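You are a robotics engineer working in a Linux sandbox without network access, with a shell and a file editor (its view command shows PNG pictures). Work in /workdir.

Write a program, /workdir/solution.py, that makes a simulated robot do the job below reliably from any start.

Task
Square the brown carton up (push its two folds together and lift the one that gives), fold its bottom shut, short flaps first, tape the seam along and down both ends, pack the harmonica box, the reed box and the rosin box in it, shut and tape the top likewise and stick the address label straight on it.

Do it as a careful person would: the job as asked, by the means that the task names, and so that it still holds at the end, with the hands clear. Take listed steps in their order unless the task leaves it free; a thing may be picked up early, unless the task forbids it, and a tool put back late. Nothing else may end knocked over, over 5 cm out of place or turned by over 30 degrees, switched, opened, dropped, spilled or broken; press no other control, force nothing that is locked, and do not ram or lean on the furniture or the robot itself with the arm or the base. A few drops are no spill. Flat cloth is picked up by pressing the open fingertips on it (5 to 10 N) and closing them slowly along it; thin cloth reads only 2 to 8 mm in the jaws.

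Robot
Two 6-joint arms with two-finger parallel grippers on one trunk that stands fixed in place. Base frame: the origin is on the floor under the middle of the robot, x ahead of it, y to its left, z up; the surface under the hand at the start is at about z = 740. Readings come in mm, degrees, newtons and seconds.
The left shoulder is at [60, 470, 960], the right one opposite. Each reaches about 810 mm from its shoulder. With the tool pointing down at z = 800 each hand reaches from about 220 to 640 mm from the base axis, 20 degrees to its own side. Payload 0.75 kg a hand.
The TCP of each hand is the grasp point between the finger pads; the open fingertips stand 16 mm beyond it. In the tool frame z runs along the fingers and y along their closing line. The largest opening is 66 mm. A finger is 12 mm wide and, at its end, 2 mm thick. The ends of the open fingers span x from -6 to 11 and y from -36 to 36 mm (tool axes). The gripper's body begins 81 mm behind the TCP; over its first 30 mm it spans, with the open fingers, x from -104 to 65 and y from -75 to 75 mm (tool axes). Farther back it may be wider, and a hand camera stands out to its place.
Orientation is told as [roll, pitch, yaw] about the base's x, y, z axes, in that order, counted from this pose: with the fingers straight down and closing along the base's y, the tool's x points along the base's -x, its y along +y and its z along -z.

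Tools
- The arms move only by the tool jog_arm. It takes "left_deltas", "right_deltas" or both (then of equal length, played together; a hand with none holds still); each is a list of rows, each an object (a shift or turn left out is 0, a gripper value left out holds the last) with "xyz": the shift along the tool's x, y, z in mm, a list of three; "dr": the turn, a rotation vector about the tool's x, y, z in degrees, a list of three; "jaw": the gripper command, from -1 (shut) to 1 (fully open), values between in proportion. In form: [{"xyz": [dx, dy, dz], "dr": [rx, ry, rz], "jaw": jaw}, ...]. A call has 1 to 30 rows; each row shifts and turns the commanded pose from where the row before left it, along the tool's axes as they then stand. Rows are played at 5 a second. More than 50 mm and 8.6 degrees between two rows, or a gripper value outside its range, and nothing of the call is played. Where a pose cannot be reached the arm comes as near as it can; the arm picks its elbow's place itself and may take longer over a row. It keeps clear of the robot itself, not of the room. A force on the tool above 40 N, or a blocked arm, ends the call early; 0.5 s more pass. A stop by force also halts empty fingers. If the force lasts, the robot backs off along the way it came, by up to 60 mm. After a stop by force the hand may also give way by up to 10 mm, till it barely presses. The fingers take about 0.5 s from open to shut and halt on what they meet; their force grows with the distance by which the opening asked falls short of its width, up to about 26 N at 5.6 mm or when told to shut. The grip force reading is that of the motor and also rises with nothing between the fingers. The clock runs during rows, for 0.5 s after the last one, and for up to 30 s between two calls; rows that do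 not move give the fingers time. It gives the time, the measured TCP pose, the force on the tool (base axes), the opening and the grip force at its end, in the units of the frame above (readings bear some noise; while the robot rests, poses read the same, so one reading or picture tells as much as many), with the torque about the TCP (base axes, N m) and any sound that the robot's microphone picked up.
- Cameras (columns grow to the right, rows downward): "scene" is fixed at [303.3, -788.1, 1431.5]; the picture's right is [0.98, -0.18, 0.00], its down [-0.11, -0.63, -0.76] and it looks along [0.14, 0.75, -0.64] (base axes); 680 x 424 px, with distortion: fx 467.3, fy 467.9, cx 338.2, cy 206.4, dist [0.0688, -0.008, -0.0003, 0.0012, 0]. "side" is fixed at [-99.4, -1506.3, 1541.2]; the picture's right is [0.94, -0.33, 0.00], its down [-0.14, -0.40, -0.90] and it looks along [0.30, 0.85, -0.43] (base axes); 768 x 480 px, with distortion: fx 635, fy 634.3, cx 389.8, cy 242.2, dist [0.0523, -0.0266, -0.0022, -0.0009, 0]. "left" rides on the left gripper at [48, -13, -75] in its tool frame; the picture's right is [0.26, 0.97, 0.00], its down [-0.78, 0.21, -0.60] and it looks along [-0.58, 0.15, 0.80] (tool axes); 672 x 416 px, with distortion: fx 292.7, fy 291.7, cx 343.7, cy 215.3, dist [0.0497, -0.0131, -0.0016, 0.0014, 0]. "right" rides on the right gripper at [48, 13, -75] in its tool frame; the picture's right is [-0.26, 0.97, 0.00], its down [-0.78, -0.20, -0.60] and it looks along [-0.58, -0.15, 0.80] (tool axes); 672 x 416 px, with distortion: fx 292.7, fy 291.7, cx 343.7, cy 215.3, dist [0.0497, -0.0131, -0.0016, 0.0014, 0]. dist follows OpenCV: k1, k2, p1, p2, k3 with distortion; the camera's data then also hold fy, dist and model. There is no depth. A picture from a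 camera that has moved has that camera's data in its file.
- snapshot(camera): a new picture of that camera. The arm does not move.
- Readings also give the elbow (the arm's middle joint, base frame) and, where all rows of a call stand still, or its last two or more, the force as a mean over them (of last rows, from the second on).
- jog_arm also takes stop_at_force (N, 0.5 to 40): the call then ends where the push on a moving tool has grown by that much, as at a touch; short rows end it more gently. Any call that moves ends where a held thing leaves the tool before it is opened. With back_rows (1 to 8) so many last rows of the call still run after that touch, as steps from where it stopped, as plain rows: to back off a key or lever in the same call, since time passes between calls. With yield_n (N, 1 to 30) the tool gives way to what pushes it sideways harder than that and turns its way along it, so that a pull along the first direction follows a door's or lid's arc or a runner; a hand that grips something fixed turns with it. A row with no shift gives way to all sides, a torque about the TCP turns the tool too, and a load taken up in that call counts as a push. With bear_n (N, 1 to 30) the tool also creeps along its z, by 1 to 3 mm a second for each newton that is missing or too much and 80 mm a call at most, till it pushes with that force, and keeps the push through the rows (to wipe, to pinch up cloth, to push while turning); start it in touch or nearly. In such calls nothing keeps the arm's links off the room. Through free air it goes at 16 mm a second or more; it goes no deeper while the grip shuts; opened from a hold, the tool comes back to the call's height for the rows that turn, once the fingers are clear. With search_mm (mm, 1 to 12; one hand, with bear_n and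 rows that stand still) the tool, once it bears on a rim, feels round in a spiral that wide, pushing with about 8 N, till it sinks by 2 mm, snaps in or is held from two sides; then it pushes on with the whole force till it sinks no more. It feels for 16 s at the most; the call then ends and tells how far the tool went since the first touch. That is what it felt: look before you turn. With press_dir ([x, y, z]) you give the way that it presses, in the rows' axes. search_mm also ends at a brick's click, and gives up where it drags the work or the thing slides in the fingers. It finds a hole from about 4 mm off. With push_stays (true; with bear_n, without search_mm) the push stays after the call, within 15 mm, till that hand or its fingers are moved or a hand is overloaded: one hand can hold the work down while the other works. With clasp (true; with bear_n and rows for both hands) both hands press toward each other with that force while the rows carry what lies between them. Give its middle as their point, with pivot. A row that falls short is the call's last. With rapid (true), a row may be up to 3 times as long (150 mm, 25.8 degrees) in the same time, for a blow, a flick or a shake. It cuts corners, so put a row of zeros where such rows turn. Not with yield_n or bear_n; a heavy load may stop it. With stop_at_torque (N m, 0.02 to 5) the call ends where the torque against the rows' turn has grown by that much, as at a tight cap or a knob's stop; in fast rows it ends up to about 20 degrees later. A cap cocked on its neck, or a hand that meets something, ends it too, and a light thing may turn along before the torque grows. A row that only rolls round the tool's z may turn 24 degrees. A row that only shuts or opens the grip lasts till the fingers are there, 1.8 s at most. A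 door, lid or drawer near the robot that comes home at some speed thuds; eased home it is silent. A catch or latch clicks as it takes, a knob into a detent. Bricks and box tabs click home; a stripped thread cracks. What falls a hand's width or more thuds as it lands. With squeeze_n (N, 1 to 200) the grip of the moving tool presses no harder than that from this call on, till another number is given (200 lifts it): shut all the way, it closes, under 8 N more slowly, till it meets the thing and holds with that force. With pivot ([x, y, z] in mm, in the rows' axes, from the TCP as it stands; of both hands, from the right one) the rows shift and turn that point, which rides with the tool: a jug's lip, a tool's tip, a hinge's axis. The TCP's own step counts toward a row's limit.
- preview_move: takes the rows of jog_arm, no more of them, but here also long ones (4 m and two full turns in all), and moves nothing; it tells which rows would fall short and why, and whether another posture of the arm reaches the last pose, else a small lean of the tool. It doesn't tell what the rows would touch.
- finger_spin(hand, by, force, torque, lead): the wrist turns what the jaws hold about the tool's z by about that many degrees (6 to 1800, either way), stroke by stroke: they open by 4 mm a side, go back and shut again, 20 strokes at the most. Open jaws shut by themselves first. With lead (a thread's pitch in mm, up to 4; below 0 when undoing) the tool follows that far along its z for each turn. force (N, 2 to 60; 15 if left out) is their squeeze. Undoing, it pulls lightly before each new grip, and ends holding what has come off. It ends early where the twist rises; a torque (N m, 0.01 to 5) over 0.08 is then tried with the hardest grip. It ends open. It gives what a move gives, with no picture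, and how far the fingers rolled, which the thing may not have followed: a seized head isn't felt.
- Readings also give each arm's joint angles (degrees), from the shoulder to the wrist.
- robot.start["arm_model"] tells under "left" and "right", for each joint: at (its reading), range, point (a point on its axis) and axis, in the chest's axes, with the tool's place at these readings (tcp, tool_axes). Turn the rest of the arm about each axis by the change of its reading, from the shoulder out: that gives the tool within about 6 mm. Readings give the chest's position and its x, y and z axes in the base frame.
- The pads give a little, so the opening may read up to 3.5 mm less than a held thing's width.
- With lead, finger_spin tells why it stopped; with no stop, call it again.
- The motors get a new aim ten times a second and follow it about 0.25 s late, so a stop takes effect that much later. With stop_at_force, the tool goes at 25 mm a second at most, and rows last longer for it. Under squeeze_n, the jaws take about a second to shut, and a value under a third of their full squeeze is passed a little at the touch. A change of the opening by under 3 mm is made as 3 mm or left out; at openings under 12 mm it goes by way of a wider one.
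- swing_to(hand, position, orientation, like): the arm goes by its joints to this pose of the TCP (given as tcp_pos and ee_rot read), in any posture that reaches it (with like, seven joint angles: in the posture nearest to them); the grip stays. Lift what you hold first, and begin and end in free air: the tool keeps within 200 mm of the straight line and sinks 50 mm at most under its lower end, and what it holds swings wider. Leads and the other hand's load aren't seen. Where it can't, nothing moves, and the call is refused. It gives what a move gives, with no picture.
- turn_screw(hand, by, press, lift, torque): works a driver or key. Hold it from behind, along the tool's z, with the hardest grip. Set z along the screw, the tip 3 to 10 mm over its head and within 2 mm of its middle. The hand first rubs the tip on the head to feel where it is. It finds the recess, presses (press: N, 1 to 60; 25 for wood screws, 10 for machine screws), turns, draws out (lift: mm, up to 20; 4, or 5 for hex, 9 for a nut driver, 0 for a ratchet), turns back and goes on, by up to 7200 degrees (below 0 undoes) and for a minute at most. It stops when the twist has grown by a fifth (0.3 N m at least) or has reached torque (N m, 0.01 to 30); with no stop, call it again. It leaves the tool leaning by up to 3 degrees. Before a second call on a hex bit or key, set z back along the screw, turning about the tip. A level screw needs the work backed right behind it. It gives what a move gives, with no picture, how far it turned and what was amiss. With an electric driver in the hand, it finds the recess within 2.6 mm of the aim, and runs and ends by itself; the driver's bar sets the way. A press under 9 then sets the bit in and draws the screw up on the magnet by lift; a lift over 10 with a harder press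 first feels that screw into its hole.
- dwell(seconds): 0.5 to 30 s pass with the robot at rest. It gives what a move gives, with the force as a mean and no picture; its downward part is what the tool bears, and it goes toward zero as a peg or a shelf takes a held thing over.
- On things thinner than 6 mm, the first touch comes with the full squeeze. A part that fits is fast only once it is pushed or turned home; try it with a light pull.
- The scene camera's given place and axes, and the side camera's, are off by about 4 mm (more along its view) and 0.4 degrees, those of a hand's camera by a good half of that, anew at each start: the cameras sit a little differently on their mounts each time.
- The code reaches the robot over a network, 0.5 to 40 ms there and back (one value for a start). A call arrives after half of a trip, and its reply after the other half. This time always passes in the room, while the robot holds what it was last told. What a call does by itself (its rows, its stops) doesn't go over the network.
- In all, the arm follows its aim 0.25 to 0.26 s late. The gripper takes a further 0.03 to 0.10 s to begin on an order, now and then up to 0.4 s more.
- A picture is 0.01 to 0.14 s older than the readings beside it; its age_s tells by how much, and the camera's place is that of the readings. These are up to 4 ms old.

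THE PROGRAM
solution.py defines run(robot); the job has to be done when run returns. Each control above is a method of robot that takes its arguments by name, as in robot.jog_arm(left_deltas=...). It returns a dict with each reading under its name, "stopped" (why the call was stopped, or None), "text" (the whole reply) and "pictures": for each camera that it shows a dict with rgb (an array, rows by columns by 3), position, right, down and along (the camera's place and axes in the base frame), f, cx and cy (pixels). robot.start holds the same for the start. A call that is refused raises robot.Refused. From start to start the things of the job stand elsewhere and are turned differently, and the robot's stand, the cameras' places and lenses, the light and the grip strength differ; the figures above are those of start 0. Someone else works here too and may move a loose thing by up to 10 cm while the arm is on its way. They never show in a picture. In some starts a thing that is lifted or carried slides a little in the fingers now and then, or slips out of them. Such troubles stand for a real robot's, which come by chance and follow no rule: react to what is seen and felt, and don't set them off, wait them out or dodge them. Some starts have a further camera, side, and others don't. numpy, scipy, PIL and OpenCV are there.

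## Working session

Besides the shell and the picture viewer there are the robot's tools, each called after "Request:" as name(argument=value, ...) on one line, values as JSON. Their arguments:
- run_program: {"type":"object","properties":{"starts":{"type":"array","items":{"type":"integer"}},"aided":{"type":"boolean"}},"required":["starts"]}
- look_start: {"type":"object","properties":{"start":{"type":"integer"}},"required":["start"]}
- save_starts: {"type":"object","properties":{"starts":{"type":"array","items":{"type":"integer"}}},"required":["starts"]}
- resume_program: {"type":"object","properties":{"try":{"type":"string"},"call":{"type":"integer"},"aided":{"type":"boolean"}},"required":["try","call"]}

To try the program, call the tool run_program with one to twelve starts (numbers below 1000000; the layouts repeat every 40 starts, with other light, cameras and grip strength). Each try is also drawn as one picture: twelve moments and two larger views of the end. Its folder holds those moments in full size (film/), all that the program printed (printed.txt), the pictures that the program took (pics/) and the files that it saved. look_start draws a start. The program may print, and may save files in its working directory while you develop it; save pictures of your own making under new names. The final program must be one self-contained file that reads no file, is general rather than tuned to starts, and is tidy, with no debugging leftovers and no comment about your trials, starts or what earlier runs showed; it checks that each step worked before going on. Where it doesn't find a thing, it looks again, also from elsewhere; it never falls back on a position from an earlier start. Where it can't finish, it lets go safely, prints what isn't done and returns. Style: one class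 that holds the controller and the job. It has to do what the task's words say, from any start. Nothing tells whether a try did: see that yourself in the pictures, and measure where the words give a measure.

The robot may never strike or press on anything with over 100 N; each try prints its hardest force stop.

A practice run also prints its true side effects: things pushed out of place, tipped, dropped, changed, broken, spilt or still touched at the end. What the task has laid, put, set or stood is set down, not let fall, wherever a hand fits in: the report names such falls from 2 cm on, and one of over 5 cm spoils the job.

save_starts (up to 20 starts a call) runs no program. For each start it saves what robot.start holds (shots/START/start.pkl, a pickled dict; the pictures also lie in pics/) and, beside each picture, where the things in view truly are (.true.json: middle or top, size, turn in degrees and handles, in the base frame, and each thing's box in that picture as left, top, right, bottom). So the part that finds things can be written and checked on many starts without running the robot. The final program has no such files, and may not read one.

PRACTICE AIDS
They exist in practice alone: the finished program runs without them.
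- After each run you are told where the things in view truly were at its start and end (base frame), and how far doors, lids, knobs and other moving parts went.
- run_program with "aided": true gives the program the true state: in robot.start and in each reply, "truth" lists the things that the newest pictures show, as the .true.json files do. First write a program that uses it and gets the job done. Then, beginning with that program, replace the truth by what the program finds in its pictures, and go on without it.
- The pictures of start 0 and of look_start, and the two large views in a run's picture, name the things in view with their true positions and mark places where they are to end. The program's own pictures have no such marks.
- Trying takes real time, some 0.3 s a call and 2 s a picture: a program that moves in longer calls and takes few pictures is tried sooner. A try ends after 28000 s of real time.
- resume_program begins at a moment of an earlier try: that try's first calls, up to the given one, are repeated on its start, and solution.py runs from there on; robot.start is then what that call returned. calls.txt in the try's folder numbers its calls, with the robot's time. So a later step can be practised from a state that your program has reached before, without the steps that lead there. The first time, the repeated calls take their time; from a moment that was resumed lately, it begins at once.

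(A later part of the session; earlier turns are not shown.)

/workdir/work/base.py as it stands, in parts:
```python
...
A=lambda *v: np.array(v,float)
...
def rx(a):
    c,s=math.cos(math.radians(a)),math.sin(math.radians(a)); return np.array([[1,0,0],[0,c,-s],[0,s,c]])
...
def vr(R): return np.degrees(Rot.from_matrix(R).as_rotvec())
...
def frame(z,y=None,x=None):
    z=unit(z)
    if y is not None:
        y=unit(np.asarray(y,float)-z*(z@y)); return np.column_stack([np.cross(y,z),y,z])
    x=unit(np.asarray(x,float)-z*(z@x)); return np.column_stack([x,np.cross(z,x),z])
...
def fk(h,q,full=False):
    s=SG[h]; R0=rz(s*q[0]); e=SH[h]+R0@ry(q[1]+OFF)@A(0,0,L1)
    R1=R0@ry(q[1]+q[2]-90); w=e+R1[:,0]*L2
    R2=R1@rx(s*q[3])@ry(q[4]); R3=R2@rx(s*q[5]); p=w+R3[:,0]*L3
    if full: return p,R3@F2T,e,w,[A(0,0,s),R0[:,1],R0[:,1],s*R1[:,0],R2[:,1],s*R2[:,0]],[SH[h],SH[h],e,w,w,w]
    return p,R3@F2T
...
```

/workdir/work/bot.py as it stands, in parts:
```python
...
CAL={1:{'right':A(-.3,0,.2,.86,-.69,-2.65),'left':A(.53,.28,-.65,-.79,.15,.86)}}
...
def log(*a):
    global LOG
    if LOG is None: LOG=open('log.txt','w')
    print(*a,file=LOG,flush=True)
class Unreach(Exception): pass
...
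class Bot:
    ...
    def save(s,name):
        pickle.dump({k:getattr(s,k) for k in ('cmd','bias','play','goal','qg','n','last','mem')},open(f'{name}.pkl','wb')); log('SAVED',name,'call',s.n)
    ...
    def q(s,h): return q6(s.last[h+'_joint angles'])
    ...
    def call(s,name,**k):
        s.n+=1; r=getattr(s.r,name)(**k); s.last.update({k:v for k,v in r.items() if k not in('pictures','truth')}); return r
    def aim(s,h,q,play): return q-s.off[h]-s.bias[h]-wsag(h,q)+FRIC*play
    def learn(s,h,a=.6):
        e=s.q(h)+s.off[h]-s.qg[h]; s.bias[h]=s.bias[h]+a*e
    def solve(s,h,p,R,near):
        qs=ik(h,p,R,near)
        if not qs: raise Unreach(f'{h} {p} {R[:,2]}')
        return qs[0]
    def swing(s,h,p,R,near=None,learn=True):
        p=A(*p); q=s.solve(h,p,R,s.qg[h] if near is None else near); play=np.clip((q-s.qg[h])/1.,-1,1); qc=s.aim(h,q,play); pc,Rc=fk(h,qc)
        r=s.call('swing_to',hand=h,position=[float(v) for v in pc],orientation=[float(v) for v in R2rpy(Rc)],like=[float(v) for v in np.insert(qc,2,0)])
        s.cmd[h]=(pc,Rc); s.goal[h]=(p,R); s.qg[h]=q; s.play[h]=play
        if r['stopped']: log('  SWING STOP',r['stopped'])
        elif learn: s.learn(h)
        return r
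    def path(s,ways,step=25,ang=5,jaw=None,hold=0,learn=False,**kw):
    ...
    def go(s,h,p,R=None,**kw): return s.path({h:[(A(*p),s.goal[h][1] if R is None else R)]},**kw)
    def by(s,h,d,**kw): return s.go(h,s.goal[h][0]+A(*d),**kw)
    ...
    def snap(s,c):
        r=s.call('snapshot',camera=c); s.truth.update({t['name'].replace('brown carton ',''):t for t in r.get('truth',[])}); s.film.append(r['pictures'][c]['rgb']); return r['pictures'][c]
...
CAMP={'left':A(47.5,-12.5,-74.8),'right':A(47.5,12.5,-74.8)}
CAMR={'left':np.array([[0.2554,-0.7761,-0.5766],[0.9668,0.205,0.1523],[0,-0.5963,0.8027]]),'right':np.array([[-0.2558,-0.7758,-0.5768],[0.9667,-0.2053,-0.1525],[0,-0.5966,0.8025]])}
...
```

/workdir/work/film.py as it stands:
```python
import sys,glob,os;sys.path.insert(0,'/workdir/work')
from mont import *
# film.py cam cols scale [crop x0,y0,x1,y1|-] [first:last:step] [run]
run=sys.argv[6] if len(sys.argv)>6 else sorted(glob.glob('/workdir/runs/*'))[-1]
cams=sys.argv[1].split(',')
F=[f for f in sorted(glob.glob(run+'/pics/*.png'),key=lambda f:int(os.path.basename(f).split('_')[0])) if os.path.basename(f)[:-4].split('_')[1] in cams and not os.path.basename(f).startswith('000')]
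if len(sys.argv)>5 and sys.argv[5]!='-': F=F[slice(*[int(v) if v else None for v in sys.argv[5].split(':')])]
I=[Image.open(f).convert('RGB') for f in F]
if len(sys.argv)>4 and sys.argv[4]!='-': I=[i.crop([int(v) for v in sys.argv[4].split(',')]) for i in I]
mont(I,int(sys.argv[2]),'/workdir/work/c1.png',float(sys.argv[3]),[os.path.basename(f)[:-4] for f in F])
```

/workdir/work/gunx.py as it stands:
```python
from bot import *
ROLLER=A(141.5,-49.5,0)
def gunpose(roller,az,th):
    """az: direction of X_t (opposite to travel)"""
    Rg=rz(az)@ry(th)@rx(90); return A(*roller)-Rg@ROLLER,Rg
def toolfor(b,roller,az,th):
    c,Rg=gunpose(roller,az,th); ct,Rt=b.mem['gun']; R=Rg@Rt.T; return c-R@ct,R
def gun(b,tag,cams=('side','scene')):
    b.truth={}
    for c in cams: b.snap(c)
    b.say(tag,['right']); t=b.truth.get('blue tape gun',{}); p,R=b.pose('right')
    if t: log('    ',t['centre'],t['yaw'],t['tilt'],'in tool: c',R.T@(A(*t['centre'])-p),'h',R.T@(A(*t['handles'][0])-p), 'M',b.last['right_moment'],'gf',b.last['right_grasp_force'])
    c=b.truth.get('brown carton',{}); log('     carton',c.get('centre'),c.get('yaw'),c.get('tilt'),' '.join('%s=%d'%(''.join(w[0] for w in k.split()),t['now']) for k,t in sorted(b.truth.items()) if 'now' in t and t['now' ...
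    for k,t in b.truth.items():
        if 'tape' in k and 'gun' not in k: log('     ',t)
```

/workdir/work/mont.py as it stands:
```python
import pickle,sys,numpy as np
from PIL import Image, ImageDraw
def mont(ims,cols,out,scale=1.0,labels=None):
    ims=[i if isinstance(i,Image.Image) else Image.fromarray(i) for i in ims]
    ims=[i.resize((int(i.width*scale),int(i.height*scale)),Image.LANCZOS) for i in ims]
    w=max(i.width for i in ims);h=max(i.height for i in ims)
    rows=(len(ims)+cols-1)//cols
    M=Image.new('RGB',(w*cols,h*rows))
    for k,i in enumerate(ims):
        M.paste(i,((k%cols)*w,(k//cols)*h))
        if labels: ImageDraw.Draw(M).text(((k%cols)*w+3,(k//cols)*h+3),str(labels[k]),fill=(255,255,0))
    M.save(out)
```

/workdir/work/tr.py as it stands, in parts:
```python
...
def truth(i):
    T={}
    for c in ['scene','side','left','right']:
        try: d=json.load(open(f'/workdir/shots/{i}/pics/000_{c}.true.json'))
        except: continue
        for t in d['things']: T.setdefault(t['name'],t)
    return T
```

View /workdir/work/c1.png

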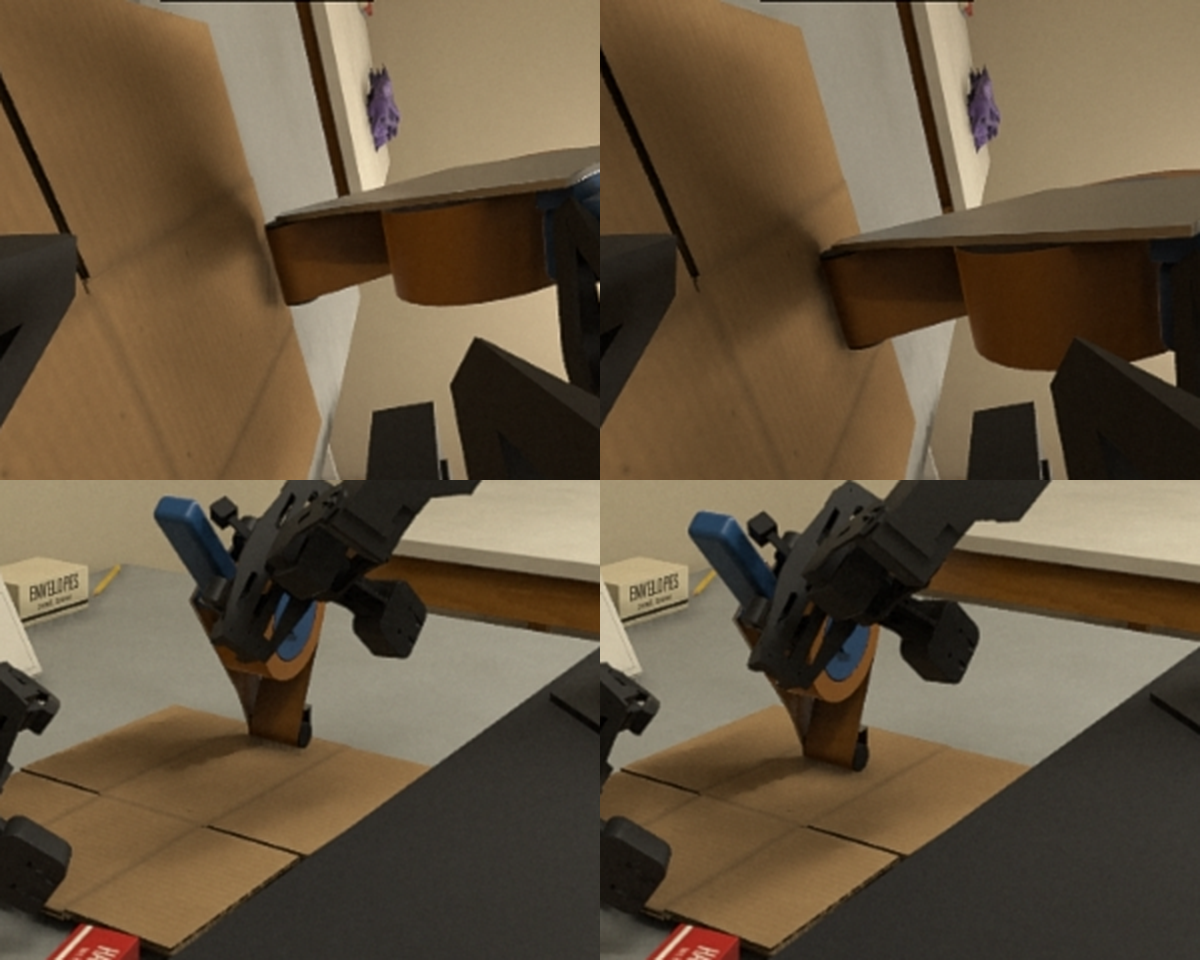

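```bash
cd /workdir; cat > solution.py <<'E'
import sys; sys.path.insert(0,'/workdir/work')
from gunx import *
def run(robot):
    b=Bot(robot,CAL[1],'/workdir/runs/019_start1/g3.pkl'); C=('side','scene')
    b.by('left',(0,130,30))
    def mv(x,y,z,th=45,step=5):
        r=b.go('right',*toolfor(b,(x,y,z),-90,th),step=step); gun(b,'%d %d %d %d'%(x,y,z,th),C); log([l for l in r['text'].split('\n') if 'sound' in l or 'hear' in l])
    mv(390,-340,752); mv(390,-340,748); mv(390,-290,750); mv(390,-240,750); mv(390,-235,800)
    mv(310,-330,790,step=20); mv(310,-330,754); mv(310,-250,754); mv(310,-245,800)
    b.save('g4')
E
```

```text
(no output)
```

Request:
resume_program(try="019_start1", call=60, aided=true)

```text
start 1: the program ran to its end; ended at 66 s after 28 calls; force stops 0; side effects: post gun is still touched; post label is still touched; picture: runs/020_start1/film.png
truly, at the start (base frame, mm): brown carton middle [390.0, -165.0, 742.0], turned -90.0 degrees; harmonica box middle [274.0, 33.0, 755.0], turned 102.0 degrees; brown carton inside top [345.0, -165.0, 828.0], turned -90.0 degrees; reed box middle [369.0, 109.0, 753.0], turned -75.0 degrees; rosin box middle [513.0, 178.0, 754.0], turned 156.0 degrees; address label middle [520.0, 70.0, 815.0], turned -90.0 degrees; brown carton back wall middle [390.0, -335.0, 752.0], turned to 178.0 degrees (shut 90.0, open 0.0); brown carton back top flap middle [484.0, -335.0, 752.0], turned to 0.0 degrees (shut 90.0, open 0.0); brown carton front top flap middle [484.0, -165.0, 742.0], turned to 0.0 degrees (shut 90.0, open 0.0); brown carton left wall middle [390.0, -130.0, 749.0], turned to 2.0 degrees (shut 90.0, open 0.0); brown carton left top flap middle [480.0, -130.0, 749.0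], turned to 0.0 degrees (shut 90.0, open 0.0); brown carton back bottom flap middle [296.0, -335.0, 752.0], turned to 0.0 degrees (shut 90.0, open 0.0); brown carton front bottom flap middle [296.0, -165.0, 742.0], turned to 0.0 degrees (shut 90.0, open 0.0); brown carton left bottom flap middle [300.0, -130.0, 749.0], turned to 0.0 degrees (shut 90.0, open 0.0); label feeder middle [546.0, 70.0, 777.0], turned -90.0 degrees; blue tape gun middle [414.0, -586.0, 769.0], turned 10.0 degrees
truly, at the end (base frame, mm): brown carton middle [390.0, -165.0, 742.0], turned -90.0 degrees; harmonica box middle [274.0, 33.0, 755.0], turned 102.0 degrees; brown carton inside top [345.0, -165.0, 828.0], turned -90.0 degrees; reed box middle [369.0, 109.0, 753.0], turned -75.0 degrees; rosin box middle [513.0, 178.0, 754.0], turned 156.0 degrees; address label middle [525.0, 75.0, 820.0], turned -98.0 degrees; blue tape gun middle [308.0, -182.0, 933.0], turned -91.0 degrees; label feeder middle [546.0, 71.0, 777.0], turned -91.0 degrees; brown carton left wall middle [390.0, -130.0, 749.0], turned to 2.0 degrees (shut 90.0, open 0.0); brown carton left top flap middle [480.0, -130.0, 749.0], turned to 0.0 degrees (shut 90.0, open 0.0); brown carton left bottom flap middle [300.0, -130.0, 749.0], turned to 0.0 degrees (shut 90.0, open 0.0); brown carton front bottom flap middle [296.0, -165.0, 742.0], turned to 0.0 degrees (shut 90.0, open 0.0); brown carton front top flap middle [484.0, -165.0, 742.0], turned to 0.0 degrees (shut 90.0, open 0.0); brown carton back bottom flap middle [296.0, -335.0, 751.0], turned to 0.4 degrees (shut 90.0, open 0.0); brown carton back wall middle [390.0, -335.0, 752.0], turned to 178.0 degrees (shut 90.0, open 0.0); brown carton back top flap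 middle [484.0, -335.0, 752.0], turned to 0.0 degrees (shut 90.0, open 0.0)
truly, parts that move: brown carton back wall turns from 90 (shut) to 0 (open) degrees: 178 at the start, 178 to 178 on the way, 178 at the end; brown carton back top flap turns from 90 (shut) to 0 (open) degrees: 0 at the start, 0 to 0 on the way, 0 at the end; brown carton front top flap turns from 90 (shut) to 0 (open) degrees: 0 at the start, 0 to 0 on the way, 0 at the end; brown carton left wall turns from 90 (shut) to 0 (open) degrees: 2 at the start, 2 to 2 on the way, 2 at the end; brown carton left top flap turns from 90 (shut) to 0 (open) degrees: 0 at the start, 0 to 0 on the way, 0 at the end; brown carton back bottom flap turns from 90 (shut) to 0 (open) degrees: 0 at the start, 0 to 0.4 on the way, 0.4 at the end; brown carton front bottom flap turns from 90 (shut) to 0 (open) degrees: 0 at the start, 0 to 0 on the way, 0 at the end; brown carton left bottom flap turns from 90 (shut) to 0 (open) degrees: 0 at the start, 0 to 0 on the way, 0 at the end
```

```bash
cd /workdir; work/lg; python3 work/film.py side 3 1.2 290,130,650,380
```

```text
390 -340 752 45 #64 t=45 R p[ 394.3 -234.   910.2] e[0.4 1.4 7.3] F[-1.3, -2.6, 6.1] g21.8
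     [390.0, -275.0, 896.0] -89.0 91 in tool: c [-34.   18.   20.6] h [ 39.5  -0.1 -36.6] M [-0.74, 0.24, 0.01] gf 33.1
     carton [390.0, -165.0, 746.0] -90.0 2 bw=178 lw=2
[]
390 -340 748 45 #67 t=46 R p[ 395.3 -233.6  907.3] e[1.5 1.8 8.4] F[-1.1, -3.0, 8.1] g22.1
     [391.0, -275.0, 894.0] -89.0 90 in tool: c [-33.8  18.8  20.3] h [ 39.9  -1.9 -36.8] M [-0.86, 0.17, -0.02] gf 33.1
     carton [390.0, -165.0, 746.0] -90.0 2 bw=178 lw=2
[]
390 -290 750 45 #70 t=49 R p[ 397.2 -189.   907.3] e[ 3.4 -3.7  6.4] F[-2.5, -6.9, 3.7] g22.3
     [392.0, -230.0, 895.0] -90.0 90 in tool: c [-33.2  19.4  19.4] h [ 39.2  -3.2 -37. ] M [-0.59, 0.0, 0.05] gf 32.7
     carton [390.0, -165.0, 746.0] -90.0 2 bw=178 lw=2
[]
390 -240 750 45 #73 t=52 R p[ 395.  -137.4  907.9] e[ 1.2 -2.   7. ] F[-1.9, -7.3, 2.6] g22.3
     [390.0, -179.0, 895.0] -90.0 90 in tool: c [-33.8  19.4  20. ] h [ 39.9  -3.  -37.1] M [-0.47, -0.07, 0.11] gf 33.3
     carton [390.0, -165.0, 742.0] -90.0 0 bw=178 lw=2
[]
390 -235 800 45 #76 t=55 R p[ 393.3 -132.2  946.3] e[-0.5 -1.8 -4.6] F[1.1, 0.6, -8.5] g21.8
     [387.0, -173.0, 931.0] -91.0 90 in tool: c [-35.1  17.5  20.2] h [ 37.9  -0.3 -37.3] M [0.38, -0.14, 0.12] gf 32.9
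     carton [390.0, -165.0, 742.0] -90.0 0 bw=178 lw=2
[]
310 -330 790 45 #79 t=57 R p[ 315.  -226.3  941.6] e[ 1.2 -0.9  0.7] F[1.8, 4.6, -6.7] g21.8
     [309.0, -267.0, 926.0] -90.0 91 in tool: c [-34.9  17.8  20.2] h [ 38.8   0.8 -37.1] M [0.06, -0.12, 0.04] gf 32.8
     carton [390.0, -165.0, 742.0] -90.0 0 bw=178 lw=2 rw=2
[]
310 -330 754 45 #82 t=59 R p[ 314.9 -223.6  911.5] e[1.1 1.8 6.6] F[0.4, 3.7, 6.9] g21.8
     [310.0, -264.0, 897.0] -89.0 91 in tool: c [-34.1  17.6  19.9] h [ 39.3  -1.1 -37.2] M [-0.68, 0.2, -0.06] gf 32.6
     carton [390.0, -165.0, 746.0] -90.0 2 bbf=0 bw=178 lw=2 rw=2
[]
310 -250 754 45 #85 t=63 R p[ 316.  -147.7  911.9] e[ 2.1 -2.3  7. ] F[-1.0, -7.3, 5.7] g21.8
     [310.0, -189.0, 898.0] -90.0 91 in tool: c [-34.7  18.5  19.6] h [ 38.8  -1.2 -37.6] M [-0.67, -0.03, 0.08] gf 33.3
     carton [390.0, -165.0, 742.0] -90.0 0 bbf=0 bw=178 lw=2 rw=2
[]
310 -245 800 45 #88 t=65 R p[ 313.4 -141.1  948.5] e[-0.4 -0.8 -2.4] F[0.3, -1.0, -8.6] g21.8
     [308.0, -182.0, 933.0] -91.0 90 in tool: c [-34.7  17.6  20.7] h [ 38.5   0.  -37.5] M [0.4, -0.09, 0.1] gf 32.6
     carton [390.0, -165.0, 742.0] -90.0 0 bbf=0 bw=178 lw=2 rw=2
[]
SAVED g4 call 88
```

View /workdir/work/c1.png

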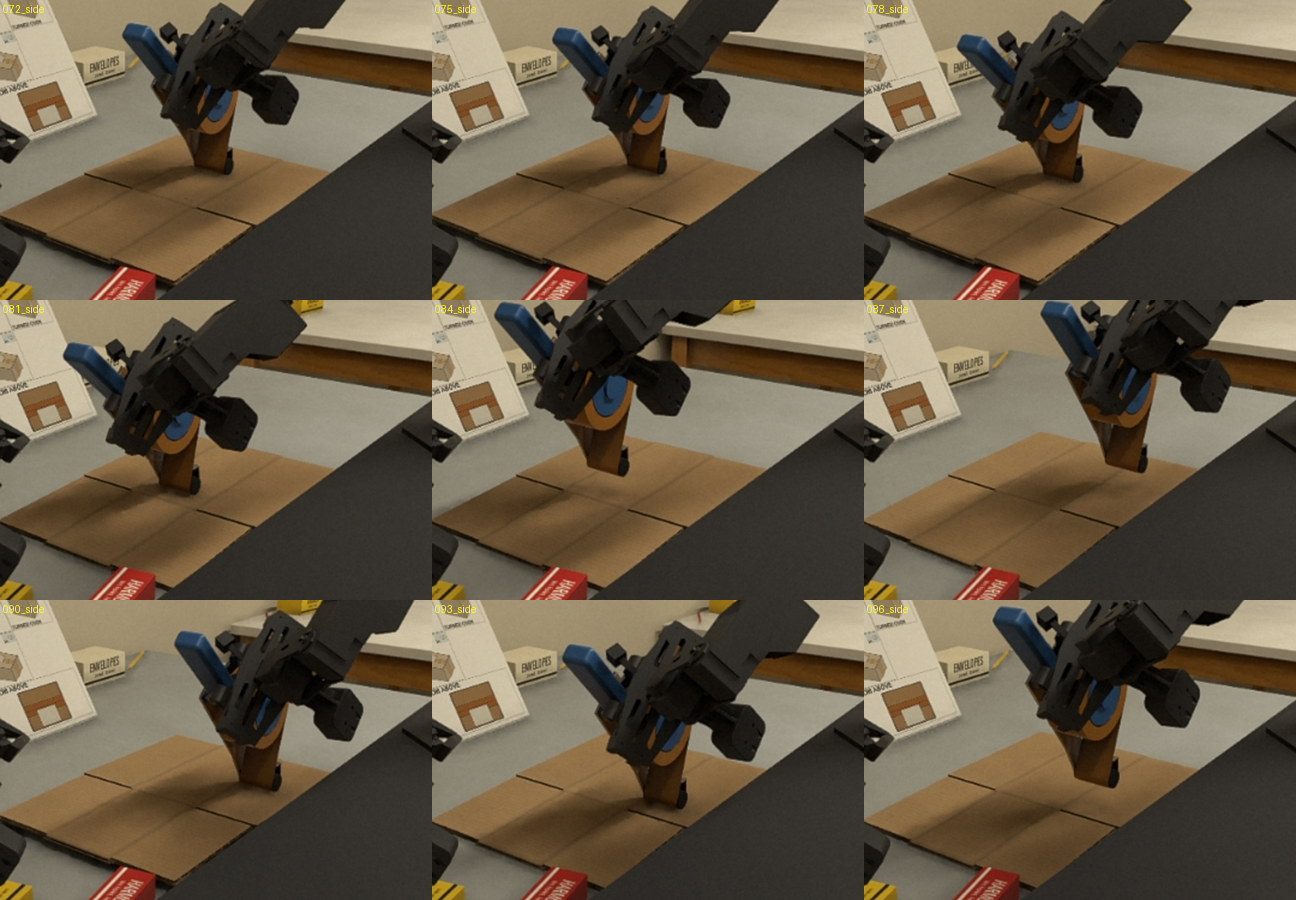

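```bash
cd /workdir
cat > solution.py <<'E'
import sys; sys.path.insert(0,'/workdir/work')
from gunx import *
def run(robot):
    b=Bot(robot,CAL[1],'/workdir/runs/019_start1/g2.pkl'); C=('side','scene')
    b.by('left',(0,0,150)); b.by('left',(-50,250,0))
    def mv(x,y,z,th=45,step=5,az=0):
        r=b.go('right',*toolfor(b,(x,y,z),az,th),step=step); gun(b,'%d %d %d %d'%(x,y,z,th),C); log([l for l in r['text'].split('\n') if 'sound' in l or 'hear' in l])
    mv(390,-400,830,az=-90,step=20)
    p,R=toolfor(b,(420,-130,830),0,60); log(ik('right',p,R,b.qg['right'])); b.swing('right',p,R)
    mv(420,-130,780,60,step=20);  mv(420,-130,754,60); mv(380,-130,754,60); mv(330,-130,754,60); mv(325,-130,800,60)
    mv(420,-130,780,85,step=20);  mv(420,-130,756,85); mv(380,-130,756,85); mv(375,-130,800,85)
    b.save('g4')
E
```

```text
(no output)
```

Request:
resume_program(try="019_start1", call=32, aided=true)

```text
start 1: the program crashed; ended at 39 s after 6 calls; force stops 0; side effects: post gun is still touched; picture: runs/021_start1/film.png
truly, at the start (base frame, mm): brown carton middle [390.0, -165.0, 742.0], turned -90.0 degrees; harmonica box middle [274.0, 33.0, 755.0], turned 102.0 degrees; brown carton inside top [345.0, -165.0, 828.0], turned -90.0 degrees; reed box middle [369.0, 109.0, 753.0], turned -75.0 degrees; rosin box middle [513.0, 178.0, 754.0], turned 156.0 degrees; address label middle [520.0, 70.0, 815.0], turned -90.0 degrees; brown carton back wall middle [390.0, -335.0, 752.0], turned to 178.0 degrees (shut 90.0, open 0.0); brown carton back top flap middle [484.0, -335.0, 752.0], turned to 0.0 degrees (shut 90.0, open 0.0); brown carton front top flap middle [484.0, -165.0, 742.0], turned to 0.0 degrees (shut 90.0,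 open 0.0); brown carton left wall middle [390.0, -130.0, 749.0], turned to 2.0 degrees (shut 90.0, open 0.0); brown carton left top flap middle [480.0, -130.0, 749.0], turned to 0.0 degrees (shut 90.0, open 0.0); brown carton back bottom flap middle [296.0, -335.0, 752.0], turned to 0.0 degrees (shut 90.0, open 0.0); brown carton front bottom flap middle [296.0, -165.0, 742.0], turned to 0.0 degrees (shut 90.0, open 0.0); brown carton left bottom flap middle [300.0, -130.0, 749.0], turned to 0.0 degrees (shut 90.0, open 0.0); label feeder middle [546.0, 70.0, 777.0], turned -90.0 degrees; blue tape gun middle [414.0, -586.0, 769.0], turned 10.0 degrees
truly, at the end (base frame, mm): brown carton middle [390.0, -165.0, 742.0], turned -90.0 degrees; harmonica box middle [274.0, 33.0, 755.0], turned 102.0 degrees; brown carton inside top [345.0, -165.0, 828.0], turned -90.0 degrees; reed box middle [369.0, 109.0, 753.0], turned -75.0 degrees; rosin box middle [513.0, 178.0, 754.0], turned 156.0 degrees; address label middle [520.0, 70.0, 815.0], turned -90.0 degrees; blue tape gun middle [389.0, -337.0, 965.0], turned -90.0 degrees; brown carton back wall middle [390.0, -335.0, 752.0], turned to 178.0 degrees (shut 90.0, open 0.0); brown carton back top flap middle [484.0, -335.0, 752.0], turned to 0.0 degrees (shut 90.0, open 0.0); brown carton back bottom flap middle [296.0, -335.0, 752.0], turned to 0.0 degrees (shut 90.0, open 0.0); label feeder middle [546.0, 70.0, 777.0], turned -90.0 degrees; brown carton left wall middle [390.0, -130.0, 749.0], turned to 2.0 degrees (shut 90.0, open 0.0); brown carton front top flap middle [484.0, -165.0, 742.0], turned to 0.0 degrees (shut 90.0, open 0.0); brown carton front bottom flap middle [296.0, -165.0, 742.0], turned to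 0.0 degrees (shut 90.0, open 0.0); brown carton left top flap middle [480.0, -130.0, 749.0], turned to 0.0 degrees (shut 90.0, open 0.0); brown carton left bottom flap middle [300.0, -130.0, 749.0], turned to 0.0 degrees (shut 90.0, open 0.0)
truly, parts that move: brown carton back wall turns from 90 (shut) to 0 (open) degrees: 178 at the start, 178 to 178 on the way, 178 at the end; brown carton back top flap turns from 90 (shut) to 0 (open) degrees: 0 at the start, 0 to 0 on the way, 0 at the end; brown carton front top flap turns from 90 (shut) to 0 (open) degrees: 0 at the start, 0 to 0 on the way, 0 at the end; brown carton left wall turns from 90 (shut) to 0 (open) degrees: 2 at the start, 2 to 2 on the way, 2 at the end; brown carton left top flap turns from 90 (shut) to 0 (open) degrees: 0 at the start, 0 to 0 on the way, 0 at the end; brown carton back bottom flap turns from 90 (shut) to 0 (open) degrees: 0 at the start, 0 to 0 on the way, 0 at the end; brown carton front bottom flap turns from 90 (shut) to 0 (open) degrees: 0 at the start, 0 to 0 on the way, 0 at the end; brown carton left bottom flap turns from 90 (shut) to 0 (open) degrees: 0 at the start, 0 to 0 on the way, 0 at the end
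Traceback (most recent call last):
  File "solution.py", line 9, in run
    p,R=toolfor(b,(420,-130,830),0,60); log(ik('right',p,R,b.qg['right'])); b.swing('right',p,R)
                                                                            ~~~~~~~^^^^^^^^^^^^^
  File "/workdir/work/bot.py", line 39, in swing
    r=s.call('swing_to',hand=h,position=[float(v) for v in pc],orientation=[float(v) for v in R2rpy(Rc)],like=[float(v) for v in np.insert(qc,2,0)])
  File "/workdir/work/bot.py", line 29, in call
    s.n+=1; r=getattr(s.r,name)(**k); s.last.update({k:v for k,v in r.items() if k not in('pictures','truth')}); return r
              ~~~~~~~~~~~~~~~~~^^^^^
Refused: it found no way there; nothing moved
```

```bash
cd /workdir; work/lg; python3 work/film.py side 4 0.9 290,110,650,380
```

```text
390 -400 830 45 #37 t=38 R p[ 394.  -296.1  980.3] e[ 0.2 -0.8 -0.6] F[0.7, -0.1, -8.6] g21.8
     [389.0, -337.0, 965.0] -90.0 91 in tool: c [-34.1  18.   21. ] h [ 38.2  -0.1 -38.1] M [0.39, -0.05, 0.14] gf 32.4
     carton [390.0, -165.0, 742.0] -90.0 0 bw=178 lw=2 rw=2
[]
[array([  38.6,   -3.3,  123.9, -102.2,  -25.1, -129.9]), array([ 38.6,  -3.3, 123.9,  77.8,  25.1,  50.1])]
```

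View /workdir/work/c1.png

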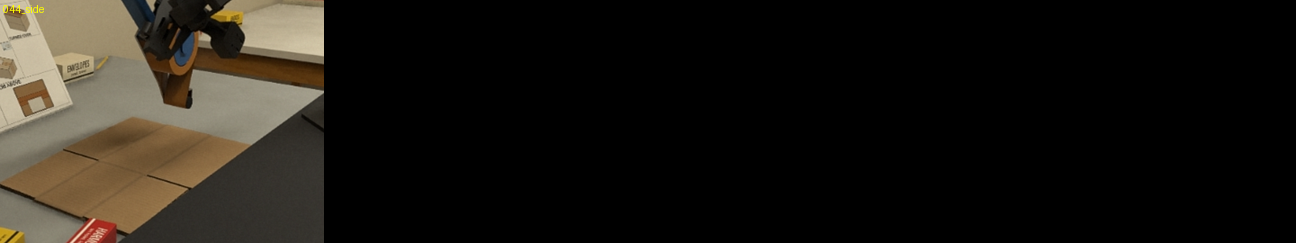

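```bash
cd /workdir; cat >> work/bot.py <<'E'

def qmove(s,h,p,R,near=None,learn=True,q=None,step=35,ang=7,dq=7):
    q0=s.qg[h]; q1=s.solve(h,A(*p),R,q0 if near is None else near) if q is None else q
    way=[q0,q1]
    if q0[4]*q1[4]<0:
        f=q0[4]/(q0[4]-q1[4]); m=q0+(q1-q0)*f; way=[q0]
        for e in (q0,q1):
            g=min(1,12/abs(e[4])); w=m+(e-m)*g; w[3]=m[3]; way.append(w)
        way.append(q1)
    Q=[]
    for a,c in zip(way,way[1:]):
        P=[fk(h,a+(c-a)*t) for t in np.linspace(0,1,21)]
        n=max(1,math.ceil(max(20*max(np.linalg.norm(u[0]-v[0]) for u,v in zip(P,P[1:]))/step,20*max(np.linalg.norm(vr(u[1].T@v[1])) for u,v in zip(P,P[1:]))/ang,np.abs(c-a).max()/dq)))
        Q+=[a+(c-a)*i/n for i in range(1,n+1)]
    play=s.play[h]; qq=q0; rows=[]; a,Ra=s.cmd[h]
    for x in Q:
        play=np.clip(play+(x-qq)/.25,-1,1); qq=x; c,Rc=fk(h,s.aim(h,x,play))
        rows.append({'xyz':[round(float(v),3) for v in Ra.T@(c-a)],'dr':[round(float(v),4) for v in vr(Ra.T@Rc)]}); a,Ra=c,Rc
    for i in range(0,len(rows),30):
        r=s.call('jog_arm',**{h+'_deltas':rows[i:i+30]})
        if r['stopped']: log('  QMOVE STOP',r['stopped']); raise Unreach('stop')
    s.cmd[h]=(a,Ra); s.goal[h]=fk(h,q1); s.qg[h]=q1; s.play[h]=play
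    e=s.q(h)+s.off[h]-q1
    if np.abs(e).max()>4: log('  QMOVE off',q1,e); s.qg[h]=s.solve(h,*s.goal[h],s.q(h))
    elif learn: s.learn(h)
    return r
Bot.qmove=qmove
E
sed -i "s/b.swing('right',p,R)/b.qmove('right',p,R)/" solution.py
```

```text
(no output)
```

Request:
resume_program(try="019_start1", call=32, aided=true)

```text
start 1: the program crashed; ended at 48 s after 15 calls; force stops 0; side effects: post gun is still touched; picture: runs/022_start1/film.png
truly, at the start (base frame, mm): brown carton middle [390.0, -165.0, 742.0], turned -90.0 degrees; harmonica box middle [274.0, 33.0, 755.0], turned 102.0 degrees; brown carton inside top [345.0, -165.0, 828.0], turned -90.0 degrees; reed box middle [369.0, 109.0, 753.0], turned -75.0 degrees; rosin box middle [513.0, 178.0, 754.0], turned 156.0 degrees; address label middle [520.0, 70.0, 815.0], turned -90.0 degrees; brown carton back wall middle [390.0, -335.0, 752.0], turned to 178.0 degrees (shut 90.0, open 0.0); brown carton back top flap middle [484.0, -335.0, 752.0], turned to 0.0 degrees (shut 90.0, open 0.0); brown carton front top flap middle [484.0, -165.0, 742.0], turned to 0.0 degrees (shut 90.0, open 0.0); brown carton left wall middle [390.0, -130.0, 749.0], turned to 2.0 degrees (shut 90.0, open 0.0); brown carton left top flap middle [480.0, -130.0, 749.0], turned to 0.0 degrees (shut 90.0, open 0.0); brown carton back bottom flap middle [296.0, -335.0, 752.0], turned to 0.0 degrees (shut 90.0, open 0.0); brown carton front bottom flap middle [296.0, -165.0, 742.0], turned to 0.0 degrees (shut 90.0, open 0.0); brown carton left bottom flap middle [300.0, -130.0, 749.0], turned to 0.0 degrees (shut 90.0, open 0.0); label feeder middle [546.0, 70.0, 777.0], turned -90.0 degrees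; blue tape gun middle [414.0, -586.0, 769.0], turned 10.0 degrees
truly, at the end (base frame, mm): brown carton middle [390.0, -165.0, 742.0], turned -90.0 degrees; harmonica box middle [274.0, 33.0, 755.0], turned 102.0 degrees; brown carton inside top [345.0, -165.0, 828.0], turned -90.0 degrees; reed box middle [369.0, 109.0, 753.0], turned -75.0 degrees; rosin box middle [513.0, 178.0, 754.0], turned 156.0 degrees; address label middle [520.0, 70.0, 815.0], turned -90.0 degrees; blue tape gun middle [354.0, -129.0, 909.0], turned 0.0 degrees; brown carton left bottom flap middle [300.0, -130.0, 749.0], turned to 0.0 degrees (shut 90.0, open 0.0); brown carton front bottom flap middle [296.0, -165.0, 742.0], turned to 0.0 degrees (shut 90.0, open 0.0); brown carton left wall middle [390.0, -130.0, 749.0], turned to 2.0 degrees (shut 90.0, open 0.0); brown carton left top flap middle [480.0, -130.0, 749.0], turned to 0.0 degrees (shut 90.0, open 0.0); brown carton front top flap middle [484.0, -165.0, 742.0], turned to 0.0 degrees (shut 90.0, open 0.0); label feeder middle [546.0, 70.0, 777.0], turned -90.0 degrees; brown carton back bottom flap middle [296.0, -335.0, 752.0], turned to 0.0 degrees (shut 90.0, open 0.0); brown carton back wall middle [390.0, -335.0, 752.0], turned to 178.0 degrees (shut 90.0, open 0.0); brown carton back top flap middle [484.0, -335.0, 752.0], turned to 0.0 degrees (shut 90.0, open 0.0)
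truly, parts that move: brown carton back wall turns from 90 (shut) to 0 (open) degrees: 178 at the start, 178 to 178 on the way, 178 at the end; brown carton back top flap turns from 90 (shut) to 0 (open) degrees: 0 at the start, 0 to 0 on the way, 0 at the end; brown carton front top flap turns from 90 (shut) to 0 (open) degrees: 0 at the start, 0 to 0 on the way, 0 at the end; brown carton left wall turns from 90 (shut) to 0 (open) degrees: 2 at the start, 2 to 2 on the way, 2 at the end; brown carton left top flap turns from 90 (shut) to 0 (open) degrees: 0 at the start, 0 to 0 on the way, 0 at the end; brown carton back bottom flap turns from 90 (shut) to 0 (open) degrees: 0 at the start, 0 to 0 on the way, 0 at the end; brown carton front bottom flap turns from 90 (shut) to 0 (open) degrees: 0 at the start, 0 to 0 on the way, 0 at the end; brown carton left bottom flap turns from 90 (shut) to 0 (open) degrees: 0 at the start, 0 to 0 on the way, 0 at the end
Traceback (most recent call last):
  File "solution.py", line 10, in run
    mv(420,-130,780,60,step=20);  mv(420,-130,754,60); mv(380,-130,754,60); mv(330,-130,754,60); mv(325,-130,800,60)
                                                                            ~~^^^^^^^^^^^^^^^^^
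  File "solution.py", line 7, in mv
    r=b.go('right',*toolfor(b,(x,y,z),az,th),step=step); gun(b,'%d %d %d %d'%(x,y,z,th),C); log([l for l in r['text'].split('\n') if 'sound' in l or 'hear' in l])
  File "/workdir/work/bot.py", line 84, in go
    def go(s,h,p,R=None,**kw): return s.path({h:[(A(*p),s.goal[h][1] if R is None else R)]},**kw)
                                      ~~~~~~^^^^^^^^^^^^^^^^^^^^^^^^^^^^^^^^^^^^^^^^^^^^^^^^^^^^^
  File "/workdir/work/bot.py", line 58, in path
    if np.abs(q1-q).max()>60: raise Unreach(f'jump {h} {q} {q1}')
                              ^^^^^^^^^^^^^^^^^^^^^^^^^^^^^^^^^^^
bot.Unreach: jump right [  43.9    2.   136.1  -58.2  -23.9 -174.2] [ 44.7   1.4 136.9 123.3  23.6   4.7]
```

```bash
cd /workdir; work/lg; python3 work/film.py side 4 0.9 290,110,650,380
```

```text
390 -400 830 45 #37 t=38 R p[ 393.7 -296.2  980.2] e[-0.1 -0.9 -0.7] F[1.7, -0.3, -8.3] g21.8
     [389.0, -337.0, 965.0] -90.0 91 in tool: c [-33.8  18.   21.1] h [ 38.5  -0.1 -38. ] M [0.39, -0.08, 0.17] gf 32.8
     carton [390.0, -165.0, 742.0] -90.0 0 bw=178 lw=2
[]
[array([  38.6,   -3.3,  123.9, -102.2,  -25.1, -129.9]), array([ 38.6,  -3.3, 123.9,  77.8,  25.1,  50.1])]
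420 -130 780 60 #41 t=43 R p[ 357.3 -128.9  951.1] e[-0.7 -2.8 -1.7] F[0.7, 1.1, 0.1] g21.8
     [392.0, -132.0, 925.0] -1.0 90 in tool: c [-32.8  16.9  23. ] h [ 39.9  -0.6 -35.5] M [-0.03, 0.26, -0.02] gf 33.1
     carton [390.0, -165.0, 742.0] -90.0 0 bw=178 lw=2
[]
420 -130 754 60 #44 t=45 R p[ 358.5 -125.7  933.8] e[0.5 0.4 7. ] F[-0.1, 0.6, 7.2] g21.8
     [393.0, -128.0, 909.0] 1.0 90 in tool: c [-32.2  16.4  22.4] h [ 41.1  -0.9 -36.4] M [-0.27, -0.26, -0.1] gf 33.1
     carton [390.0, -165.0, 742.0] -90.0 0 bw=178 lw=2
[]
380 -130 754 60 #47 t=48 R p[ 319.5 -126.2  934.1] e[ 1.5 -0.   7.3] F[5.6, 2.8, -0.3] g21.8
     [354.0, -129.0, 909.0] 0.0 90 in tool: c [-32.7  16.2  22.3] h [ 40.3  -1.5 -35.5] M [0.04, -0.23, 0.09] gf 33.1
     carton [390.0, -165.0, 742.0] -90.0 0 bw=178 lw=2
[]
```

View /workdir/work/c1.png

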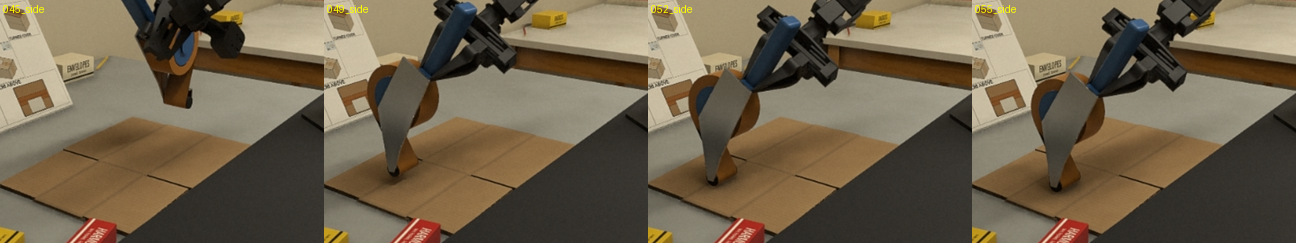

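```bash
cd /workdir
cat > solution.py <<'E'
import sys; sys.path.insert(0,'/workdir/work')
from bot import *
def run(robot):
    b=Bot(robot,{'left':np.zeros(6),'right':np.zeros(6)})
    for h,s in (('right',-1),('left',1)):
        eye=A(330,s*480,1300)
        for tgt in [(440,s*520,740)]:
            Rc=frame(A(*tgt)-eye,x=A(0,-1,0))@rx(-14); R=Rc@CAMR[h].T; u,_,v=np.linalg.svd(R); R=u@v; p=eye-R@CAMP[h]
            try: b.qmove(h,p,R)
            except Unreach as e: log(e)
            b.snap(h)
    log(b.truth.get('blue tape gun'))
E
```

```text
(no output)
```

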